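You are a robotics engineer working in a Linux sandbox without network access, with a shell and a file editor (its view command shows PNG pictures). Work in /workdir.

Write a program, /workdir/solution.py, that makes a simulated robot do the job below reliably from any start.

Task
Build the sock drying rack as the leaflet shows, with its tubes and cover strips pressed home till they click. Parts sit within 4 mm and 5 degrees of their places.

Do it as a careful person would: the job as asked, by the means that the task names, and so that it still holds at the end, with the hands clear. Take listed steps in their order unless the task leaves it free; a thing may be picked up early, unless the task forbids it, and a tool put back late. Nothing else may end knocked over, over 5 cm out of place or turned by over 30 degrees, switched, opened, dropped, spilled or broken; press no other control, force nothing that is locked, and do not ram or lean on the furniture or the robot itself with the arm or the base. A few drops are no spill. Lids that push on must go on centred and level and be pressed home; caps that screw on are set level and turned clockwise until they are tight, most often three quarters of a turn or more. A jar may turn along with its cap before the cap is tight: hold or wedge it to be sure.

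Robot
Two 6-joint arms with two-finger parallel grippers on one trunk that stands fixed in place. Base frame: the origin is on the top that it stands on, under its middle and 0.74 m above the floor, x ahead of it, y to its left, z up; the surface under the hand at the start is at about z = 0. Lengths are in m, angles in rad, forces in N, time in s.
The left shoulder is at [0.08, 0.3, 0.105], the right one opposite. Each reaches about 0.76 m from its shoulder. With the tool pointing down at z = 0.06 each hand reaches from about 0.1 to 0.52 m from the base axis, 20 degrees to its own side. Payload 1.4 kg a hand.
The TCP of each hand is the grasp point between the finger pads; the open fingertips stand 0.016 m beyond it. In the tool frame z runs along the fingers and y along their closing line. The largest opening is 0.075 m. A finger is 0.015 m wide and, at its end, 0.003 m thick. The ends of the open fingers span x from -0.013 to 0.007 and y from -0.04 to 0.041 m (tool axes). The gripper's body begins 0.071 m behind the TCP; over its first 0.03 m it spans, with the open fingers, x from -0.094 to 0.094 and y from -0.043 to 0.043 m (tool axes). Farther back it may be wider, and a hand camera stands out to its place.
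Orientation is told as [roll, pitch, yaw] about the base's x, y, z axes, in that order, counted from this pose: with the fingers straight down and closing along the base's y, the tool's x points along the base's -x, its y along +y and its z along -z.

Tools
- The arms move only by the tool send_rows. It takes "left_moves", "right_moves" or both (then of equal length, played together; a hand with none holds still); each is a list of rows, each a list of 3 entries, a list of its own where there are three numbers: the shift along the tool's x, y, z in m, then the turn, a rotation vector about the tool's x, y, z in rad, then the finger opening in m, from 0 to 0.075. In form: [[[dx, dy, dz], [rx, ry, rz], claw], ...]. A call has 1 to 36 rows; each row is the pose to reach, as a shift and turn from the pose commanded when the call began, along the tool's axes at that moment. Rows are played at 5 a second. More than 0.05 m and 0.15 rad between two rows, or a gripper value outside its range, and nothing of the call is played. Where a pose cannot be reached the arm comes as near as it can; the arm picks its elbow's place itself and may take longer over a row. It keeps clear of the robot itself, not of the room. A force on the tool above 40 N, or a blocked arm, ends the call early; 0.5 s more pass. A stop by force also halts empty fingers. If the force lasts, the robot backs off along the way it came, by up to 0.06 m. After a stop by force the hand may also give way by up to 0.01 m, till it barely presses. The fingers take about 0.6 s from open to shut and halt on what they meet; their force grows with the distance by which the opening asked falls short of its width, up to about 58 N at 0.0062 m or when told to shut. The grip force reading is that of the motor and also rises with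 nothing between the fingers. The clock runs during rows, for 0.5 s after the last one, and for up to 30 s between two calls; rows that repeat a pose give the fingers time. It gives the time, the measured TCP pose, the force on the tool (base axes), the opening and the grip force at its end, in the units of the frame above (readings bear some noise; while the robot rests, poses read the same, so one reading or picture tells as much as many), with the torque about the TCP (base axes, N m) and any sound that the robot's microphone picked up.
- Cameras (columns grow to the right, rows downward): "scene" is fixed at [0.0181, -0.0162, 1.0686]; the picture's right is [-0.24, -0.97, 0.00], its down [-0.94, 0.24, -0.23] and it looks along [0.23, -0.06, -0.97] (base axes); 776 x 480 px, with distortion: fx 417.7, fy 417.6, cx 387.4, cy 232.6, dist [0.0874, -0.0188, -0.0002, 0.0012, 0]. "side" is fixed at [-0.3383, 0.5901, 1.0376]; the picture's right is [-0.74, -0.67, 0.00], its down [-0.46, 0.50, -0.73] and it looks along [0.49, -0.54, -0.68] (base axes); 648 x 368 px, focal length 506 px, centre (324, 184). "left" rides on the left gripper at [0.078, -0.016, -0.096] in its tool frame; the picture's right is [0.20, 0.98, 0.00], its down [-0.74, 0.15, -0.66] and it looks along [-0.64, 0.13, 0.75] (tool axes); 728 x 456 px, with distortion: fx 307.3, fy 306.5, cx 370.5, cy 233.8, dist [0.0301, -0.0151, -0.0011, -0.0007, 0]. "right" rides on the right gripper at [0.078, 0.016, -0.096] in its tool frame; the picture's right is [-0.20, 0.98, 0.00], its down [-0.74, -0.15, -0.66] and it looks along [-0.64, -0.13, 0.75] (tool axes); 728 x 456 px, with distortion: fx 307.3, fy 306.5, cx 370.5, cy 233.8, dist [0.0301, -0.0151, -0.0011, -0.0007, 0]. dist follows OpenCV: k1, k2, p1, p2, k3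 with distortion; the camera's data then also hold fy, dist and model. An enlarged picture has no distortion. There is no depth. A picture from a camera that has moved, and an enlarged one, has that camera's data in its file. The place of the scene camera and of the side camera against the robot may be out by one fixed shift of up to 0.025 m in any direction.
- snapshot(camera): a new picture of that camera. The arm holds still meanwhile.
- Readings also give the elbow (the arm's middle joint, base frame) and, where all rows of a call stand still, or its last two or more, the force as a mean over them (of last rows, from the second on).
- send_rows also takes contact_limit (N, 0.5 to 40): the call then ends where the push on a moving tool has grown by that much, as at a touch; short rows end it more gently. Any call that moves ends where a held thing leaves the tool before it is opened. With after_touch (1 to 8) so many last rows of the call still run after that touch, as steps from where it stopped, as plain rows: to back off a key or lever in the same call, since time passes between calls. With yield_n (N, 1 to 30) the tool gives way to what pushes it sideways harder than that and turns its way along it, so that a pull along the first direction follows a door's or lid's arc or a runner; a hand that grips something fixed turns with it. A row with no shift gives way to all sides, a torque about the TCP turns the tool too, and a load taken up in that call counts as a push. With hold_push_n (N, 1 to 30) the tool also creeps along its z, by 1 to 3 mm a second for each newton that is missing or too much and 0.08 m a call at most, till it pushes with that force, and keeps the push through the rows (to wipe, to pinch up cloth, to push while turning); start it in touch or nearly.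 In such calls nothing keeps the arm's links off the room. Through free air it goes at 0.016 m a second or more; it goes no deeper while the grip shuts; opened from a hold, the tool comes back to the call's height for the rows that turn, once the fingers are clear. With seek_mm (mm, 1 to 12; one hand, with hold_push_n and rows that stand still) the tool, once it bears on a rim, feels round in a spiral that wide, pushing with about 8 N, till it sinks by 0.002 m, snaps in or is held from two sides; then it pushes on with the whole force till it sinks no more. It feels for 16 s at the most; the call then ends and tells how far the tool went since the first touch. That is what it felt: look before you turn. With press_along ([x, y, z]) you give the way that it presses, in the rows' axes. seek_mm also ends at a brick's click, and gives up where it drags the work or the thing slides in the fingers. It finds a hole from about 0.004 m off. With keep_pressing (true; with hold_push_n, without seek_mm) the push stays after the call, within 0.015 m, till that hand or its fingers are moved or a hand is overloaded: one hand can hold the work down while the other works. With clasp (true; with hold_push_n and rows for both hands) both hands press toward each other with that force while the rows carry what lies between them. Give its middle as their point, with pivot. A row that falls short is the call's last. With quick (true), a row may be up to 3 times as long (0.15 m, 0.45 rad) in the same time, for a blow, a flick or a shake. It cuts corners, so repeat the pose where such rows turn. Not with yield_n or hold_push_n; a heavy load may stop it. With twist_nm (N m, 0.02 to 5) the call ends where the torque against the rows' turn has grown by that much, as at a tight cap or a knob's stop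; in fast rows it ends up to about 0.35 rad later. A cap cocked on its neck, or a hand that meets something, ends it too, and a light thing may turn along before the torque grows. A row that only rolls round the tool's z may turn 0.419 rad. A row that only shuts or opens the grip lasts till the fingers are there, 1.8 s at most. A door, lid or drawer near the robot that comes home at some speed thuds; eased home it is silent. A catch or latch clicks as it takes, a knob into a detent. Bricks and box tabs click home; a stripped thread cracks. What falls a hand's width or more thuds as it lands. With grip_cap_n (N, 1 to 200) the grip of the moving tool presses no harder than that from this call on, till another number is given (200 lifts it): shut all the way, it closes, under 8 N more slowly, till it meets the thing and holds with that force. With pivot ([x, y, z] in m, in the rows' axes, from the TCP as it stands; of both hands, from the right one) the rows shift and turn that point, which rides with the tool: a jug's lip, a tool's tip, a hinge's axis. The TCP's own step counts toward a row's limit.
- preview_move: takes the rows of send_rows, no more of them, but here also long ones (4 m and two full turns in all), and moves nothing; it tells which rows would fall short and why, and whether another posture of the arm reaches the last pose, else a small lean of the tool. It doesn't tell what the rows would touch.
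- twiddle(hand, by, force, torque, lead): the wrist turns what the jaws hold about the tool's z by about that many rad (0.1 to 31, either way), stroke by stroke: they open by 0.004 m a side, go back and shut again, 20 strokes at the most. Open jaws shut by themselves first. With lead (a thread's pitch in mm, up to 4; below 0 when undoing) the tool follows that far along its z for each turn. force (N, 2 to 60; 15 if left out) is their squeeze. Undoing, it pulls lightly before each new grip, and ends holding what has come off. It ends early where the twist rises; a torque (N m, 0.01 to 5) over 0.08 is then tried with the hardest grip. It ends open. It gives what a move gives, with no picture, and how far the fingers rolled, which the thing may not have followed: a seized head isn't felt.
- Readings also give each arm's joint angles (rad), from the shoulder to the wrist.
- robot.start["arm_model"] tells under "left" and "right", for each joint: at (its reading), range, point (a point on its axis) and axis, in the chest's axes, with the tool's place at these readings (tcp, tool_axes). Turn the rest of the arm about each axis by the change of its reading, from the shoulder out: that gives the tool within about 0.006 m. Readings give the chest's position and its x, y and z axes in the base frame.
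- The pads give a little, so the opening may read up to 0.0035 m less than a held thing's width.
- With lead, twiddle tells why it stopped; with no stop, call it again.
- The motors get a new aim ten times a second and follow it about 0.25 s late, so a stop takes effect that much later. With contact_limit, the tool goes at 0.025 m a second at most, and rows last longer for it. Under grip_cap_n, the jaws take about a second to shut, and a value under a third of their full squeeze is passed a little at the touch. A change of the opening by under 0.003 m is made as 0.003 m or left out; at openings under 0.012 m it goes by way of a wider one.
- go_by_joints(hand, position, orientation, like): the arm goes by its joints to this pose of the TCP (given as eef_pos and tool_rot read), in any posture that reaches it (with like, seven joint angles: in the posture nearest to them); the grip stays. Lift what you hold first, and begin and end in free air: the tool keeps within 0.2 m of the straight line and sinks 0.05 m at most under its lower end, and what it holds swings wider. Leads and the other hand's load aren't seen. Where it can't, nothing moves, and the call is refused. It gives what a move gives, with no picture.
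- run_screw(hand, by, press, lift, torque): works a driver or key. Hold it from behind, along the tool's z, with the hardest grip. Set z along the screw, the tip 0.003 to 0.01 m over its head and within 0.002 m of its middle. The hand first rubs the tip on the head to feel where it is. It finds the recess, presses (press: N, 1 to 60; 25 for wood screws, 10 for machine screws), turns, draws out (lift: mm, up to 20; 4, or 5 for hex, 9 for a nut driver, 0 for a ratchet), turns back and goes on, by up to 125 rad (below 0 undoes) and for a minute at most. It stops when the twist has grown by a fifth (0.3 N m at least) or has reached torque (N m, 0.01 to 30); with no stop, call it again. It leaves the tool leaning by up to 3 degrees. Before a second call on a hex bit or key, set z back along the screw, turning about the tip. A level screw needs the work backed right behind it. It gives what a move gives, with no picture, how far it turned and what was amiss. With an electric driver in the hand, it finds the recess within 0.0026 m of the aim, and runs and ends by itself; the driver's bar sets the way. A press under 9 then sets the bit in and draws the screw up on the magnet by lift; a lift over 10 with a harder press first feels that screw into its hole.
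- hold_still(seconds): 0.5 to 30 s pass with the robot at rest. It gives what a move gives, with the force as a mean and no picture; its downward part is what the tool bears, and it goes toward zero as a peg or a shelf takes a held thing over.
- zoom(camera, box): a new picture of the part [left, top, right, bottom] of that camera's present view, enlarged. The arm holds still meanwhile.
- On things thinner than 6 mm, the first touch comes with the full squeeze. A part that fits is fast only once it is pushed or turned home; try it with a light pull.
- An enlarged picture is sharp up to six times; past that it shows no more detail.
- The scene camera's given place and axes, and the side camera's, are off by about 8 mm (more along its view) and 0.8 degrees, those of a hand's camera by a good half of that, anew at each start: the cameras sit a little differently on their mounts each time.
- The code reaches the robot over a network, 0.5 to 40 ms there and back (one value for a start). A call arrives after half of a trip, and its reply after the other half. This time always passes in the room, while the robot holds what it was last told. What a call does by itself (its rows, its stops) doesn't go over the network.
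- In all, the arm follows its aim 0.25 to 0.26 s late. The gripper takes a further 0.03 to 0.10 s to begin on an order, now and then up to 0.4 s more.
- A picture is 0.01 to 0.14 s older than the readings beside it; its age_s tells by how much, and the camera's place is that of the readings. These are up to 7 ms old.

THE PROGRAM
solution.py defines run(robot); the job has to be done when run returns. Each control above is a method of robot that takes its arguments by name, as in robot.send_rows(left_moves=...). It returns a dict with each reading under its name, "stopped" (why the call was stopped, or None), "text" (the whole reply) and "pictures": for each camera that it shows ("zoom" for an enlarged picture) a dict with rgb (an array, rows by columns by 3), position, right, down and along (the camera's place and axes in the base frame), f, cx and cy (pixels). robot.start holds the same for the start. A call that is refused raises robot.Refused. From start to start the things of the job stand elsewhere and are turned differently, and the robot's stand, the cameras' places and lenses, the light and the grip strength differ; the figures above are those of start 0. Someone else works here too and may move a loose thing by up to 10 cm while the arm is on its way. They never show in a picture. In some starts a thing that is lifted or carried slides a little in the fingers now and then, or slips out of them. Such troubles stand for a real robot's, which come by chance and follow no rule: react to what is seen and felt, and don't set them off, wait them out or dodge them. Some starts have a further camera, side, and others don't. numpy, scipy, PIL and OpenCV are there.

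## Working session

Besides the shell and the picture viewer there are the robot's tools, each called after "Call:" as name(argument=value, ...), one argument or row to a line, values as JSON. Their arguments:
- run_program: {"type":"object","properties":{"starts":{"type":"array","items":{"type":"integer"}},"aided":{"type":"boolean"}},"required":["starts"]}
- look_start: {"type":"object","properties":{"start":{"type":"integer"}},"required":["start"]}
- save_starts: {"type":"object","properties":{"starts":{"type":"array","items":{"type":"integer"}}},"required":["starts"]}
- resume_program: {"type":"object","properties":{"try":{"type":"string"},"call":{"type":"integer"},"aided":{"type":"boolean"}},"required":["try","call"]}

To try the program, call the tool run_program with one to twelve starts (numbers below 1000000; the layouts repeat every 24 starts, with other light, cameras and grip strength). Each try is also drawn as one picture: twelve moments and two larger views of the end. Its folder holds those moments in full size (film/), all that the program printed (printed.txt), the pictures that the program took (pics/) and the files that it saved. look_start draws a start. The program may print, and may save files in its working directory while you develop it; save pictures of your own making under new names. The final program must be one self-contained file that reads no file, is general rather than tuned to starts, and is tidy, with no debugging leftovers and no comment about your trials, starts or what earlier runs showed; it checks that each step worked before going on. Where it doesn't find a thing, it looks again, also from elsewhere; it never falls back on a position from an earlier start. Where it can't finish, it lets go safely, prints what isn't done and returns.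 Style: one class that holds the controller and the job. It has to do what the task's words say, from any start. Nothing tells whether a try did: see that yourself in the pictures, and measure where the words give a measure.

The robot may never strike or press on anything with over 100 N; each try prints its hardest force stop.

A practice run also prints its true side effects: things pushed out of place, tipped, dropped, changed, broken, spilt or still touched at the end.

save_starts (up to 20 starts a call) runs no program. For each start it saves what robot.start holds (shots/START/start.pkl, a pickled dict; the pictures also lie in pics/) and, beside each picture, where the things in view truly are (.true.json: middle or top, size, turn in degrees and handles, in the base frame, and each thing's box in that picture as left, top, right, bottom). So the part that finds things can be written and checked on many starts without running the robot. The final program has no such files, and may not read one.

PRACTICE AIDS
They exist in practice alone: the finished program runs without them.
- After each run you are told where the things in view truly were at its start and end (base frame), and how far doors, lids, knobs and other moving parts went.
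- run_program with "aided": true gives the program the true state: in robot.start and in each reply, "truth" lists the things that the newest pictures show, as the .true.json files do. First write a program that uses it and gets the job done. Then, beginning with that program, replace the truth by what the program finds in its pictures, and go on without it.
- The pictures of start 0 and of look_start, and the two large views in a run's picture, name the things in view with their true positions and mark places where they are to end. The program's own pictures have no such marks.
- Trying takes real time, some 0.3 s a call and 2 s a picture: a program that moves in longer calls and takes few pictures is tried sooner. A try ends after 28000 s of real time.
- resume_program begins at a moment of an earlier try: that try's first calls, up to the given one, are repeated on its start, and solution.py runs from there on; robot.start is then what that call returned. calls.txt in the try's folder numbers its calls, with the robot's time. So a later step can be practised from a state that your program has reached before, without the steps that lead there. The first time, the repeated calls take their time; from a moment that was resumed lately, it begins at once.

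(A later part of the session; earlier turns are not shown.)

Call:
run_program(
  starts=[600,601,602,603,604,605,606,607,608,609,610,611],
  aided=true,
)

```text
start 600: the program ran to its end; ended at 1543 s after 830 calls; force stops 0; side effects: none; picture: runs/030_start600/film.png
truly, at the start (base frame, m): rack base middle [0.306, -0.188, 0.017], turned -178.0 degrees; notched rail middle [0.338, -0.447, 0.024], turned -7.0 degrees; notched rail middle [0.4, -0.47, 0.024], turned 0.0 degrees; drying rod middle [0.132, 0.109, 0.023], turned -103.0 degrees; drying rod middle [0.165, 0.101, 0.023], turned -103.0 degrees; drying rod middle [0.198, 0.094, 0.023], turned -103.0 degrees; drying rod middle [0.231, 0.086, 0.023], turned -103.0 degrees; drying rod middle [0.264, 0.079, 0.023], turned -103.0 degrees; drying rod middle [0.298, 0.071, 0.023], turned -103.0 degrees; upright tube middle [0.476, -0.413, 0.085], turned -95.0 degrees; upright tube middle [0.471, -0.473, 0.085], turned -95.0 degrees; upright tube middle [0.466, -0.533, 0.085], turned -95.0 degrees; upright tube middle [0.461, -0.593, 0.085], turned -95.0 degrees; cover strip middle [0.118, -0.434, 0.005], turned -92.0 degrees; cover strip middle [0.271, -0.458, 0.005], turned 5.0 degrees; small hanger middle [0.447, 0.525, 0.005], turned -90.0 degrees
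truly, at the end (base frame, m): rack base middle [0.306, -0.189, 0.017], turned -177.0 degrees; notched rail middle [0.194, -0.194, 0.174], turned -178.0 degrees; notched rail middle [0.417, -0.184, 0.174], turned -177.0 degrees; drying rod middle [0.305, -0.205, 0.183], turned -177.0 degrees; drying rod middle [0.308, -0.275, 0.183], turned -177.0 degrees; drying rod middle [0.305, -0.139, 0.183], turned 3.0 degrees; drying rod middle [0.3, -0.104, 0.183], turned 3.0 degrees; drying rod middle [0.308, -0.24, 0.183], turned -177.0 degrees; drying rod middle [0.305, -0.172, 0.183], turned -177.0 degrees; upright tube middle [0.19, -0.118, 0.086], turned -82.0 degrees; upright tube middle [0.197, -0.27, 0.086], turned -72.0 degrees; upright tube middle [0.421, -0.259, 0.086], turned -36.0 degrees; upright tube middle [0.414, -0.108, 0.086], turned -11.0 degrees; cover strip middle [0.417, -0.184, 0.194], turned -177.0 degrees; cover strip middle [0.194, -0.194, 0.194], turned -178.0 degrees
the rail has slipped out of the fingers
the rail is no longer where it was
the strip has slipped out of the fingers
the strip is no longer where it was
real 1986 cpu 156 {'send_rows': (434, 1460), 'snapshotscene': (25, 24), 'zoomscene': (167, 138), 'snapshotleft': (35, 31), 'snapshotright': (80, 67), 'zoomleft': (56, 43), 'hold_still': (2, 2), 'go_by_joints': (8, 7), 'zoomright': (23, 17)}

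start 601: the program ran to its end; ended at 1503 s after 776 calls; force stops 0; side effects: none; picture: runs/030_start601/film.png
truly, at the start (base frame, m): rack base middle [0.359, 0.235, 0.017], turned -174.0 degrees; notched rail middle [0.314, -0.102, 0.024], turned 0.0 degrees; notched rail middle [0.368, -0.07, 0.024], turned -5.0 degrees; drying rod middle [0.143, 0.588, 0.023], turned -101.0 degrees; drying rod middle [0.176, 0.581, 0.023], turned -101.0 degrees; drying rod middle [0.21, 0.575, 0.023], turned -101.0 degrees; drying rod middle [0.243, 0.568, 0.023], turned -101.0 degrees; drying rod middle [0.277, 0.562, 0.023], turned -101.0 degrees; drying rod middle [0.31, 0.556, 0.023], turned -101.0 degrees; upright tube middle [0.49, 0.038, 0.085], turned -95.0 degrees; upright tube middle [0.485, -0.022, 0.085], turned -95.0 degrees; upright tube middle [0.48, -0.082, 0.085], turned -95.0 degrees; upright tube middle [0.474, -0.142, 0.085], turned -95.0 degrees; cover strip middle [0.137, -0.057, 0.005], turned 29.0 degrees; cover strip middle [0.254, -0.008, 0.005], turned 9.0 degrees; leaflet middle [0.66, 0.201, 0.133], turned -94.0 degrees
truly, at the end (base frame, m): rack base middle [0.359, 0.235, 0.017], turned -174.0 degrees; notched rail middle [0.47, 0.247, 0.174], turned 6.0 degrees; notched rail middle [0.247, 0.223, 0.174], turned 6.0 degrees; drying rod middle [0.365, 0.184, 0.183], turned -174.0 degrees; drying rod middle [0.366, 0.15, 0.183], turned -174.0 degrees; drying rod middle [0.355, 0.251, 0.183], turned -174.0 degrees; drying rod middle [0.358, 0.218, 0.183], turned -174.0 degrees; drying rod middle [0.352, 0.286, 0.183], turned -174.0 degrees; drying rod middle [0.348, 0.32, 0.183], turned -174.0 degrees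; upright tube middle [0.239, 0.298, 0.086], turned -78.0 degrees; upright tube middle [0.478, 0.171, 0.086], turned -37.0 degrees; upright tube middle [0.462, 0.322, 0.086], turned -102.0 degrees; upright tube middle [0.255, 0.147, 0.086], turned -165.0 degrees; cover strip middle [0.47, 0.247, 0.194], turned 6.0 degrees; cover strip middle [0.247, 0.223, 0.194], turned 6.0 degrees
the rail has slipped out of the fingers
the strip is no longer where it was
the strip has slipped out of the fingers
real 1882 cpu 141 {'send_rows': (416, 1412), 'snapshotscene': (26, 20), 'zoomscene': (164, 132), 'snapshotleft': (86, 72), 'snapshotright': (13, 10), 'zoomright': (60, 40), 'zoomleft': (4, 3), 'hold_still': (2, 3), 'go_by_joints': (5, 4)}

start 602: the program ran to its end; ended at 1623 s after 924 calls; force stops 0; side effects: none; picture: runs/030_start602/film.png
truly, at the start (base frame, m): rack base middle [0.266, 0.066, 0.017], turned -2.0 degrees; notched rail middle [0.35, -0.37, 0.024], turned -177.0 degrees; notched rail middle [0.408, -0.254, 0.024], turned 1.0 degrees; drying rod middle [0.284, 0.321, 0.023], turned -57.0 degrees; drying rod middle [0.313, 0.34, 0.023], turned -57.0 degrees; drying rod middle [0.341, 0.358, 0.023], turned -57.0 degrees; drying rod middle [0.37, 0.377, 0.023], turned -57.0 degrees; drying rod middle [0.398, 0.396, 0.023], turned -57.0 degrees; drying rod middle [0.426, 0.414, 0.023], turned -57.0 degrees; upright tube middle [0.479, -0.212, 0.085], turned -85.0 degrees; upright tube middle [0.484, -0.272, 0.085], turned -85.0 degrees; upright tube middle [0.489, -0.332, 0.085], turned -85.0 degrees; upright tube middle [0.495, -0.392, 0.085], turned -85.0 degrees; cover strip middle [0.08, -0.153, 0.005], turned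 49.0 degrees; cover strip middle [0.244, -0.257, 0.005], turned -26.0 degrees; tube holder middle [0.487, -0.302, 0.016], turned -85.0 degrees
truly, at the end (base frame, m): rack base middle [0.266, 0.065, 0.017], turned -2.0 degrees; notched rail middle [0.377, 0.061, 0.174], turned -2.0 degrees; notched rail middle [0.154, 0.068, 0.174], turned 178.0 degrees; drying rod middle [0.263, -0.021, 0.183], turned -2.0 degrees; drying rod middle [0.265, 0.115, 0.183], turned -2.0 degrees; drying rod middle [0.265, 0.082, 0.183], turned -2.0 degrees; drying rod middle [0.263, 0.048, 0.183], turned -2.0 degrees; drying rod middle [0.263, 0.013, 0.183], turned -2.0 degrees; drying rod middle [0.27, 0.15, 0.183], turned 178.0 degrees; upright tube middle [0.375, -0.014, 0.086], turned -75.0 degrees; upright tube middle [0.156, 0.145, 0.086], turned 114.0 degrees; upright tube middle [0.38, 0.138, 0.086], turned -109.0 degrees; upright tube middle [0.151, -0.007, 0.086], turned 26.0 degrees; cover strip middle [0.154, 0.068, 0.194], turned -2.0 degrees; cover strip middle [0.377, 0.061, 0.194], turned -2.0 degrees
the rail has slipped out of the fingers
the fingers missed the rail
the fingers missed the rail
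the fingers missed the rail
the strip has slipped out of the fingers
real 2097 cpu 164 {'send_rows': (474, 1497), 'snapshotscene': (30, 27), 'zoomscene': (233, 208), 'snapshotleft': (44, 39), 'snapshotright': (64, 57), 'zoomleft': (42, 33), 'hold_still': (2, 2), 'go_by_joints': (7, 5), 'zoomright': (28, 21)}

start 603: the program ran to its end; ended at 1340 s after 706 calls; force stops 0; side effects: none; picture: runs/030_start603/film.png
truly, at the start (base frame, m): rack base middle [0.25, -0.168, 0.017], turned -78.0 degrees; notched rail middle [0.349, -0.5, 0.024], turned 4.0 degrees; notched rail middle [0.4, -0.47, 0.024], turned 0.0 degrees; drying rod middle [0.255, 0.163, 0.023], turned -81.0 degrees; drying rod middle [0.289, 0.168, 0.023], turned -81.0 degrees; drying rod middle [0.322, 0.174, 0.023], turned -81.0 degrees; drying rod middle [0.356, 0.179, 0.023], turned -81.0 degrees; drying rod middle [0.389, 0.185, 0.023], turned -81.0 degrees; drying rod middle [0.423, 0.19, 0.023], turned -81.0 degrees; upright tube middle [0.487, -0.368, 0.085], turned -99.0 degrees; upright tube middle [0.484, -0.427, 0.085], turned -93.0 degrees; upright tube middle [0.482, -0.487, 0.085], turned -93.0 degrees; upright tube middle [0.479, -0.547, 0.085], turned -93.0 degrees; cover strip middle [0.145, -0.523, 0.005], turned -56.0 degrees; cover strip middle [0.291, -0.45, 0.005], turned 4.0 degrees; rod rest middle [0.34, 0.177, 0.013], turned -81.0 degrees
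truly, at the end (base frame, m): rack base middle [0.25, -0.168, 0.017], turned -78.0 degrees; notched rail middle [0.227, -0.059, 0.174], turned 101.0 degrees; notched rail middle [0.272, -0.278, 0.174], turned 101.0 degrees; drying rod middle [0.3, -0.16, 0.183], turned -79.0 degrees; drying rod middle [0.266, -0.167, 0.183], turned -79.0 degrees; drying rod middle [0.333, -0.152, 0.183], turned -79.0 degrees; drying rod middle [0.233, -0.172, 0.183], turned -79.0 degrees; drying rod middle [0.166, -0.186, 0.183], turned -79.0 degrees; drying rod middle [0.199, -0.177, 0.183], turned -79.0 degrees; upright tube middle [0.198, -0.293, 0.086], turned -70.0 degrees; upright tube middle [0.347, -0.263, 0.086], turned -36.0 degrees; upright tube middle [0.153, -0.074, 0.086], turned -85.0 degrees; upright tube middle [0.301, -0.043, 0.086], turned -2.0 degrees; cover strip middle [0.227, -0.059, 0.194], turned 101.0 degrees; cover strip middle [0.272, -0.278, 0.194], turned 102.0 degrees
the rail has slipped out of the fingers
the strip has slipped out of the fingers
real 1713 cpu 114 {'send_rows': (397, 1284), 'snapshotscene': (23, 20), 'zoomscene': (134, 113), 'snapshotleft': (27, 30), 'snapshotright': (71, 64), 'zoomleft': (48, 40), 'hold_still': (2, 2), 'go_by_joints': (4, 4)}

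start 604: the program ran to its end; ended at 1484 s after 812 calls; force stops 0; side effects: none; picture: runs/030_start604/film.png
truly, at the start (base frame, m): rack base middle [0.364, 0.123, 0.017], turned 105.0 degrees; notched rail middle [0.344, -0.215, 0.024], turned 1.0 degrees; notched rail middle [0.398, -0.179, 0.024], turned -3.0 degrees; drying rod middle [0.154, 0.486, 0.023], turned -102.0 degrees; drying rod middle [0.187, 0.48, 0.023], turned -102.0 degrees; drying rod middle [0.221, 0.473, 0.023], turned -102.0 degrees; drying rod middle [0.254, 0.466, 0.023], turned -102.0 degrees; drying rod middle [0.287, 0.459, 0.023], turned -102.0 degrees; drying rod middle [0.321, 0.452, 0.023], turned -102.0 degrees; upright tube middle [0.479, -0.121, 0.085], turned -85.0 degrees; upright tube middle [0.484, -0.181, 0.085], turned -85.0 degrees; upright tube middle [0.489, -0.241, 0.085], turned -85.0 degrees; upright tube middle [0.494, -0.301, 0.085], turned -85.0 degrees; cover strip middle [0.078, -0.041, 0.005], turned -179.0 degrees; cover strip middle [0.239, -0.246, 0.005], turned 168.0 degrees; rod rest middle [0.238, 0.469, 0.013], turned -102.0 degrees
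truly, at the end (base frame, m): rack base middle [0.364, 0.122, 0.017], turned 104.0 degrees; notched rail middle [0.391, 0.013, 0.174], turned -76.0 degrees; notched rail middle [0.335, 0.231, 0.174], turned 104.0 degrees; drying rod middle [0.347, 0.117, 0.183], turned 104.0 degrees; drying rod middle [0.379, 0.127, 0.183], turned 104.0 degrees; drying rod middle [0.413, 0.134, 0.183], turned 104.0 degrees; drying rod middle [0.446, 0.143, 0.183], turned 104.0 degrees; drying rod middle [0.314, 0.108, 0.183], turned 104.0 degrees; drying rod middle [0.282, 0.1, 0.183], turned 104.0 degrees; upright tube middle [0.409, 0.25, 0.086], turned 21.0 degrees; upright tube middle [0.262, 0.212, 0.086], turned 41.0 degrees; upright tube middle [0.465, 0.033, 0.086], turned -87.0 degrees; upright tube middle [0.318, -0.005, 0.086], turned 3.0 degrees; cover strip middle [0.335, 0.231, 0.194], turned -75.0 degrees; cover strip middle [0.391, 0.013, 0.194], turned 104.0 degrees
the rail has slipped out of the fingers
stopped in row 7 (right hand): the held thing left the tool; the commanded pose is now the measured one
the strip has slipped out of the fingers
real 1910 cpu 146 {'send_rows': (421, 1416), 'snapshotscene': (25, 21), 'zoomscene': (180, 139), 'snapshotleft': (64, 51), 'snapshotright': (42, 34), 'zoomleft': (26, 17), 'zoomright': (45, 29), 'hold_still': (3, 3), 'go_by_joints': (6, 5)}

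start 605: the program ran to its end; ended at 612 s after 347 calls; force stops 0; side effects: none; picture: runs/030_start605/film.png
truly, at the start (base frame, m): rack base middle [0.28, -0.192, 0.017], turned -102.0 degrees; notched rail middle [0.446, -0.163, 0.024], turned 0.0 degrees; notched rail middle [0.355, -0.505, 0.024], turned -180.0 degrees; drying rod middle [0.213, 0.182, 0.023], turned -110.0 degrees; drying rod middle [0.245, 0.171, 0.023], turned -110.0 degrees; drying rod middle [0.277, 0.16, 0.023], turned -110.0 degrees; drying rod middle [0.31, 0.148, 0.023], turned -110.0 degrees; drying rod middle [0.342, 0.137, 0.023], turned -110.0 degrees; drying rod middle [0.374, 0.126, 0.023], turned -110.0 degrees; upright tube middle [0.488, -0.384, 0.085], turned -95.0 degrees; upright tube middle [0.483, -0.444, 0.085], turned -95.0 degrees; upright tube middle [0.478, -0.504, 0.085], turned -95.0 degrees; upright tube middle [0.473, -0.563, 0.085], turned -95.0 degrees; cover strip middle [0.133, -0.495, 0.005], turned -167.0 degrees; cover strip middle [0.254, -0.474, 0.005], turned -4.0 degrees; rod rest middle [0.294, 0.154, 0.013], turned -110.0 degrees
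truly, at the end (base frame, m): rack base middle [0.281, -0.193, 0.017], turned -101.0 degrees; notched rail middle [0.532, -0.221, 0.012], turned -3.0 degrees; notched rail middle [0.259, -0.302, 0.174], turned -101.0 degrees; drying rod middle [0.213, 0.182, 0.023], turned -110.0 degrees; drying rod middle [0.245, 0.171, 0.023], turned -110.0 degrees; drying rod middle [0.277, 0.16, 0.023], turned -110.0 degrees; drying rod middle [0.31, 0.148, 0.023], turned -110.0 degrees; drying rod middle [0.342, 0.137, 0.023], turned -110.0 degrees; drying rod middle [0.374, 0.126, 0.023], turned -110.0 degrees; upright tube middle [0.185, -0.288, 0.086], turned -113.0 degrees; upright tube middle [0.228, -0.068, 0.086], turned -99.0 degrees; upright tube middle [0.334, -0.317, 0.086], turned -43.0 degrees; upright tube middle [0.377, -0.097, 0.086], turned -10.0 degrees; cover strip middle [0.133, -0.495, 0.005], turned -167.0 degrees; cover strip middle [0.254, -0.474, 0.005], turned -4.0 degrees
the rail is no longer where it was
stopped in row 5 (right hand): the held thing left the tool; the commanded pose is now the measured one
the rail has slipped out of the fingers
the place is out of reach
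the place is out of reach
the place is out of reach
the place is out of reach
the place is out of reach
the place is out of reach
Not done: rail, rod, rod, rod, rod, rod, rod, strip, strip
real 739 cpu 60 {'send_rows': (176, 505), 'snapshotscene': (19, 19), 'zoomscene': (87, 69), 'snapshotleft': (8, 8), 'snapshotright': (33, 27), 'zoomleft': (17, 13), 'go_by_joints': (5, 3), 'hold_still': (2, 2)}

start 606: the program ran to its end; ended at 1498 s after 840 calls; force stops 0; side effects: none; picture: runs/030_start606/film.png
truly, at the start (base frame, m): rack base middle [0.343, -0.128, 0.017], turned -84.0 degrees; notched rail middle [0.307, -0.474, 0.024], turned 154.0 degrees; notched rail middle [0.401, -0.427, 0.024], turned 2.0 degrees; drying rod middle [0.272, 0.22, 0.023], turned -87.0 degrees; drying rod middle [0.306, 0.222, 0.023], turned -87.0 degrees; drying rod middle [0.34, 0.223, 0.023], turned -87.0 degrees; drying rod middle [0.374, 0.225, 0.023], turned -87.0 degrees; drying rod middle [0.408, 0.227, 0.023], turned -87.0 degrees; drying rod middle [0.442, 0.229, 0.023], turned -87.0 degrees; upright tube middle [0.484, -0.369, 0.085], turned -94.0 degrees; upright tube middle [0.479, -0.429, 0.085], turned -94.0 degrees; upright tube middle [0.474, -0.489, 0.085], turned -94.0 degrees; upright tube middle [0.47, -0.548, 0.085], turned -94.0 degrees; cover strip middle [0.21, -0.42, 0.005], turned 0.0 degrees; cover strip middle [0.141, -0.274, 0.005], turned 176.0 degrees; rod rest middle [0.358, 0.224, 0.013], turned -87.0 degrees
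truly, at the end (base frame, m): rack base middle [0.343, -0.128, 0.017], turned -84.0 degrees; notched rail middle [0.331, -0.017, 0.174], turned 97.0 degrees; notched rail middle [0.355, -0.24, 0.174], turned 96.0 degrees; drying rod middle [0.361, -0.127, 0.183], turned -84.0 degrees; drying rod middle [0.394, -0.124, 0.183], turned -84.0 degrees; drying rod middle [0.259, -0.138, 0.183], turned -84.0 degrees; drying rod middle [0.326, -0.13, 0.183], turned -84.0 degrees; drying rod middle [0.292, -0.133, 0.183], turned -84.0 degrees; drying rod middle [0.427, -0.12, 0.183], turned -84.0 degrees; upright tube middle [0.28, -0.248, 0.086], turned -1.0 degrees; upright tube middle [0.431, -0.231, 0.086], turned -147.0 degrees; upright tube middle [0.406, -0.009, 0.086], turned -2.0 degrees; upright tube middle [0.255, -0.026, 0.086], turned 5.0 degrees; cover strip middle [0.355, -0.24, 0.194], turned 96.0 degrees; cover strip middle [0.331, -0.017, 0.194], turned 97.0 degrees
the rail has slipped out of the fingers
the strip has slipped out of the fingers
real 1992 cpu 156 {'send_rows': (427, 1417), 'snapshotscene': (24, 23), 'zoomscene': (207, 189), 'snapshotleft': (44, 39), 'snapshotright': (65, 55), 'zoomleft': (41, 32), 'hold_still': (2, 2), 'go_by_joints': (4, 3), 'zoomright': (26, 21)}

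start 607: the program ran to its end; ended at 1444 s after 748 calls; force stops 0; side effects: none; picture: runs/030_start607/film.png
truly, at the start (base frame, m): rack base middle [0.345, -0.034, 0.017], turned -90.0 degrees; notched rail middle [0.452, -0.489, 0.024], turned -88.0 degrees; notched rail middle [0.413, -0.302, 0.024], turned -1.0 degrees; drying rod middle [0.302, 0.312, 0.023], turned -111.0 degrees; drying rod middle [0.334, 0.3, 0.023], turned -111.0 degrees; drying rod middle [0.366, 0.288, 0.023], turned -111.0 degrees; drying rod middle [0.398, 0.276, 0.023], turned -111.0 degrees; drying rod middle [0.429, 0.264, 0.023], turned -111.0 degrees; drying rod middle [0.461, 0.252, 0.023], turned -111.0 degrees; upright tube middle [0.48, -0.243, 0.085], turned -92.0 degrees; upright tube middle [0.479, -0.302, 0.085], turned -91.0 degrees; upright tube middle [0.478, -0.362, 0.085], turned -91.0 degrees; upright tube middle [0.477, -0.422, 0.085], turned -91.0 degrees; cover strip middle [0.12, -0.042, 0.005], turned 179.0 degrees; cover strip middle [0.278, -0.326, 0.005], turned -10.0 degrees; rod rest middle [0.382, 0.282, 0.013], turned -111.0 degrees
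truly, at the end (base frame, m): rack base middle [0.345, -0.034, 0.017], turned -91.0 degrees; notched rail middle [0.344, -0.147, 0.174], turned -90.0 degrees; notched rail middle [0.346, 0.077, 0.174], turned -91.0 degrees; drying rod middle [0.26, -0.035, 0.183], turned 89.0 degrees; drying rod middle [0.362, -0.035, 0.183], turned 90.0 degrees; drying rod middle [0.294, -0.036, 0.183], turned 89.0 degrees; drying rod middle [0.43, -0.035, 0.183], turned -90.0 degrees; drying rod middle [0.328, -0.035, 0.183], turned -90.0 degrees; drying rod middle [0.396, -0.035, 0.183], turned 89.0 degrees; upright tube middle [0.422, 0.077, 0.086], turned 5.0 degrees; upright tube middle [0.27, 0.078, 0.086], turned -151.0 degrees; upright tube middle [0.42, -0.147, 0.086], turned -19.0 degrees; upright tube middle [0.268, -0.146, 0.086], turned -122.0 degrees; cover strip middle [0.438, 0.146, 0.005], turned -77.0 degrees; cover strip middle [0.344, -0.147, 0.194], turned 90.0 degrees
the rail is no longer where it was
the rail has slipped out of the fingers
the strip has slipped out of the fingers
the strip is no longer where it was
the place is out of reach
the place is out of reach
the place is out of reach
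the place is out of reach
the place is out of reach
the place is out of reach
Not done: strip
real 1860 cpu 205 {'send_rows': (382, 1278), 'snapshotscene': (29, 62), 'zoomscene': (166, 125), 'snapshotleft': (51, 41), 'snapshotright': (48, 38), 'zoomleft': (31, 20), 'go_by_joints': (5, 4), 'hold_still': (2, 2), 'zoomright': (34, 26)}

start 608: the program ran to its end; ended at 1798 s after 927 calls; force stops 0; side effects: none; picture: runs/030_start608/film.png
truly, at the start (base frame, m): rack base middle [0.32, 0.128, 0.017], turned -88.0 degrees; notched rail middle [0.337, -0.199, 0.024], turned -1.0 degrees; notched rail middle [0.383, -0.212, 0.024], turned 1.0 degrees; drying rod middle [0.186, 0.495, 0.023], turned -112.0 degrees; drying rod middle [0.217, 0.482, 0.023], turned -112.0 degrees; drying rod middle [0.249, 0.469, 0.023], turned -112.0 degrees; drying rod middle [0.28, 0.457, 0.023], turned -112.0 degrees; drying rod middle [0.312, 0.444, 0.023], turned -112.0 degrees; drying rod middle [0.343, 0.431, 0.023], turned -112.0 degrees; upright tube middle [0.493, -0.108, 0.085], turned -89.0 degrees; upright tube middle [0.494, -0.168, 0.085], turned -89.0 degrees; upright tube middle [0.494, -0.229, 0.085], turned -99.0 degrees; upright tube middle [0.495, -0.288, 0.085], turned -89.0 degrees; cover strip middle [0.086, -0.034, 0.005], turned -172.0 degrees; cover strip middle [0.282, -0.154, 0.005], turned 1.0 degrees; tube holder middle [0.494, -0.198, 0.016], turned -89.0 degrees
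truly, at the end (base frame, m): rack base middle [0.317, 0.145, 0.017], turned -91.0 degrees; notched rail middle [0.317, 0.257, 0.174], turned 89.0 degrees; notched rail middle [0.315, 0.033, 0.174], turned -91.0 degrees; drying rod middle [0.333, 0.144, 0.183], turned 89.0 degrees; drying rod middle [0.367, 0.142, 0.183], turned 89.0 degrees; drying rod middle [0.299, 0.144, 0.183], turned 89.0 degrees; drying rod middle [0.4, 0.144, 0.183], turned 89.0 degrees; drying rod middle [0.265, 0.145, 0.183], turned 89.0 degrees; drying rod middle [0.23, 0.145, 0.183], turned 89.0 degrees; upright tube middle [0.394, 0.256, 0.086], turned -18.0 degrees; upright tube middle [0.242, 0.258, 0.086], turned 6.0 degrees; upright tube middle [0.24, 0.034, 0.086], turned -50.0 degrees; upright tube middle [0.391, 0.033, 0.086], turned 1.0 degrees; cover strip middle [0.317, 0.257, 0.194], turned -90.0 degrees; cover strip middle [0.315, 0.033, 0.194], turned 89.0 degrees
the rail has slipped out of the fingers
the fingers missed the rail
a pose is out of reach
the strip is no longer where it was
the strip has slipped out of the fingers
real 2221 cpu 160 {'send_rows': (490, 1670), 'snapshotscene': (29, 23), 'zoomscene': (198, 153), 'snapshotleft': (78, 63), 'snapshotright': (39, 32), 'zoomleft': (23, 17), 'zoomright': (57, 39), 'hold_still': (3, 5), 'go_by_joints': (10, 11)}

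start 609: the program ran to its end; ended at 1476 s after 750 calls; force stops 0; side effects: none; picture: runs/030_start609/film.png
truly, at the start (base frame, m): rack base middle [0.236, 0.003, 0.017], turned 168.0 degrees; notched rail middle [0.336, -0.309, 0.024], turned 9.0 degrees; notched rail middle [0.398, -0.286, 0.024], turned 0.0 degrees; drying rod middle [0.252, 0.317, 0.023], turned -59.0 degrees; drying rod middle [0.281, 0.335, 0.023], turned -59.0 degrees; drying rod middle [0.31, 0.352, 0.023], turned -59.0 degrees; drying rod middle [0.339, 0.37, 0.023], turned -59.0 degrees; drying rod middle [0.368, 0.388, 0.023], turned -59.0 degrees; drying rod middle [0.397, 0.405, 0.023], turned -59.0 degrees; upright tube middle [0.466, -0.234, 0.085], turned -93.0 degrees; upright tube middle [0.475, -0.298, 0.085], turned -85.0 degrees; upright tube middle [0.481, -0.357, 0.085], turned -85.0 degrees; upright tube middle [0.486, -0.417, 0.085], turned -85.0 degrees; cover strip middle [0.155, -0.335, 0.005], turned -177.0 degrees; cover strip middle [0.249, -0.258, 0.005], turned -14.0 degrees; rod rest middle [0.325, 0.362, 0.013], turned -59.0 degrees
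truly, at the end (base frame, m): rack base middle [0.234, 0.002, 0.017], turned 167.0 degrees; notched rail middle [0.125, 0.026, 0.174], turned 167.0 degrees; notched rail middle [0.343, -0.024, 0.174], turned 167.0 degrees; drying rod middle [0.214, -0.082, 0.183], turned -13.0 degrees; drying rod middle [0.221, -0.049, 0.183], turned -13.0 degrees; drying rod middle [0.236, 0.018, 0.183], turned -13.0 degrees; drying rod middle [0.23, -0.015, 0.183], turned -13.0 degrees; drying rod middle [0.252, 0.084, 0.183], turned -13.0 degrees; drying rod middle [0.244, 0.051, 0.183], turned -13.0 degrees; upright tube middle [0.327, -0.097, 0.086], turned 63.0 degrees; upright tube middle [0.108, -0.047, 0.086], turned 47.0 degrees; upright tube middle [0.361, 0.051, 0.086], turned 24.0 degrees; upright tube middle [0.142, 0.101, 0.086], turned -5.0 degrees; cover strip middle [0.125, 0.026, 0.194], turned -13.0 degrees; cover strip middle [0.343, -0.024, 0.194], turned -12.0 degrees
the rail has slipped out of the fingers
the strip has slipped out of the fingers
real 1888 cpu 134 {'send_rows': (410, 1439), 'snapshotscene': (23, 20), 'zoomscene': (143, 114), 'snapshotleft': (41, 36), 'snapshotright': (60, 49), 'zoomleft': (40, 26), 'hold_still': (2, 2), 'go_by_joints': (4, 3), 'zoomright': (27, 19)}

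start 610: the program ran to its end; ended at 1458 s after 783 calls; force stops 0; side effects: none; picture: runs/030_start610/film.png
truly, at the start (base frame, m): rack base middle [0.243, -0.343, 0.017], turned -91.0 degrees; notched rail middle [0.055, -0.646, 0.024], turned -8.0 degrees; notched rail middle [0.276, -0.751, 0.024], turned -177.0 degrees; drying rod middle [0.221, 0.005, 0.023], turned -95.0 degrees; drying rod middle [0.254, 0.002, 0.023], turned -95.0 degrees; drying rod middle [0.288, -0.001, 0.023], turned -95.0 degrees; drying rod middle [0.322, -0.004, 0.023], turned -95.0 degrees; drying rod middle [0.356, -0.007, 0.023], turned -95.0 degrees; drying rod middle [0.39, -0.01, 0.023], turned -95.0 degrees; upright tube middle [0.408, -0.585, 0.085], turned -67.0 degrees; upright tube middle [0.431, -0.64, 0.085], turned -67.0 degrees; upright tube middle [0.455, -0.695, 0.085], turned -67.0 degrees; upright tube middle [0.478, -0.751, 0.085], turned -67.0 degrees; cover strip middle [0.123, -0.619, 0.005], turned -7.0 degrees; cover strip middle [0.223, -0.615, 0.005], turned 5.0 degrees; small hanger middle [0.397, 0.375, 0.005], turned -90.0 degrees
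truly, at the end (base frame, m): rack base middle [0.244, -0.344, 0.017], turned -91.0 degrees; notched rail middle [0.241, -0.456, 0.174], turned 89.0 degrees; notched rail middle [0.245, -0.232, 0.174], turned -91.0 degrees; drying rod middle [0.226, -0.344, 0.183], turned 89.0 degrees; drying rod middle [0.158, -0.343, 0.183], turned 89.0 degrees; drying rod middle [0.192, -0.344, 0.183], turned 89.0 degrees; drying rod middle [0.26, -0.345, 0.183], turned 89.0 degrees; drying rod middle [0.294, -0.344, 0.183], turned 89.0 degrees; drying rod middle [0.328, -0.346, 0.183], turned 89.0 degrees; upright tube middle [0.169, -0.231, 0.086], turned 40.0 degrees; upright tube middle [0.166, -0.455, 0.086], turned -67.0 degrees; upright tube middle [0.321, -0.233, 0.086], turned -105.0 degrees; upright tube middle [0.318, -0.457, 0.086], turned -18.0 degrees; cover strip middle [0.245, -0.232, 0.194], turned 89.0 degrees; cover strip middle [0.241, -0.456, 0.194], turned 89.0 degrees
the rail has slipped out of the fingers
stopped in row 6 (right hand): the held thing left the tool; the commanded pose is now the measured one
the strip has slipped out of the fingers
real 1870 cpu 126 {'send_rows': (426, 1432), 'snapshotscene': (25, 20), 'zoomscene': (149, 113), 'snapshotleft': (8, 8), 'snapshotright': (96, 73), 'zoomleft': (69, 46), 'hold_still': (3, 3), 'go_by_joints': (7, 5)}

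start 611: the program ran to its end; ended at 616 s after 366 calls; force stops 0; side effects: none; picture: runs/030_start611/film.png
truly, at the start (base frame, m): rack base middle [0.278, -0.225, 0.017], turned 177.0 degrees; notched rail middle [0.405, -0.771, 0.024], turned 115.0 degrees; notched rail middle [0.303, -0.578, 0.024], turned -4.0 degrees; drying rod middle [0.209, 0.059, 0.023], turned -79.0 degrees; drying rod middle [0.243, 0.065, 0.023], turned -79.0 degrees; drying rod middle [0.276, 0.072, 0.023], turned -79.0 degrees; drying rod middle [0.309, 0.078, 0.023], turned -79.0 degrees; drying rod middle [0.343, 0.085, 0.023], turned -79.0 degrees; drying rod middle [0.376, 0.092, 0.023], turned -79.0 degrees; upright tube middle [0.476, -0.481, 0.085], turned -98.0 degrees; upright tube middle [0.468, -0.54, 0.085], turned -98.0 degrees; upright tube middle [0.46, -0.6, 0.085], turned -98.0 degrees; upright tube middle [0.453, -0.659, 0.085], turned -98.0 degrees; cover strip middle [0.204, -0.575, 0.005], turned 2.0 degrees; cover strip middle [0.099, -0.535, 0.005], turned -146.0 degrees; small hanger middle [0.447, 0.425, 0.005], turned -90.0 degrees
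truly, at the end (base frame, m): rack base middle [0.279, -0.225, 0.017], turned 177.0 degrees; notched rail middle [0.525, -0.314, 0.018], turned -4.0 degrees; notched rail middle [0.166, -0.22, 0.174], turned 177.0 degrees; drying rod middle [0.209, 0.059, 0.023], turned -79.0 degrees; drying rod middle [0.243, 0.065, 0.023], turned -79.0 degrees; drying rod middle [0.276, 0.072, 0.023], turned -79.0 degrees; drying rod middle [0.309, 0.078, 0.023], turned -79.0 degrees; drying rod middle [0.343, 0.085, 0.023], turned -79.0 degrees; drying rod middle [0.376, 0.092, 0.023], turned -79.0 degrees; upright tube middle [0.163, -0.295, 0.086], turned -100.0 degrees; upright tube middle [0.171, -0.143, 0.086], turned -82.0 degrees; upright tube middle [0.394, -0.154, 0.086], turned -137.0 degrees; upright tube middle [0.387, -0.306, 0.086], turned 23.0 degrees; cover strip middle [0.204, -0.575, 0.005], turned 2.0 degrees; cover strip middle [0.099, -0.535, 0.005], turned -146.0 degrees
the rail has slipped out of the fingers
the place is out of reach
the place is out of reach
the place is out of reach
the place is out of reach
the place is out of reach
the place is out of reach
the place is out of reach
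Not done: rail, rod, rod, rod, rod, rod, rod, strip, strip
real 780 cpu 71 {'send_rows': (177, 505), 'snapshotscene': (18, 21), 'zoomscene': (101, 85), 'snapshotleft': (8, 7), 'snapshotright': (37, 32), 'zoomleft': (23, 17), 'hold_still': (1, 1), 'go_by_joints': (1, 1)}
```

```bash
cd /workdir && wc -l src/*.py && cat mk.sh
```

```text
   103 src/dev.py
    16 src/draw.py
   181 src/kin.py
   813 src/main.py
   330 src/plan.py
   285 src/shapes.py
   348 src/vision.py
  2076 total
#!/bin/bash
# mk.sh [dev [extra files]] | final
cd /workdir
if [ "$1" = final ]; then cat src/{kin,shapes,vision,plan,main}.py > solution.py
else shift; cat src/{kin,shapes,vision,plan,main,draw,dev}.py "$@" > solution.py; fi
python3 -m py_compile solution.py && wc -l solution.py
```

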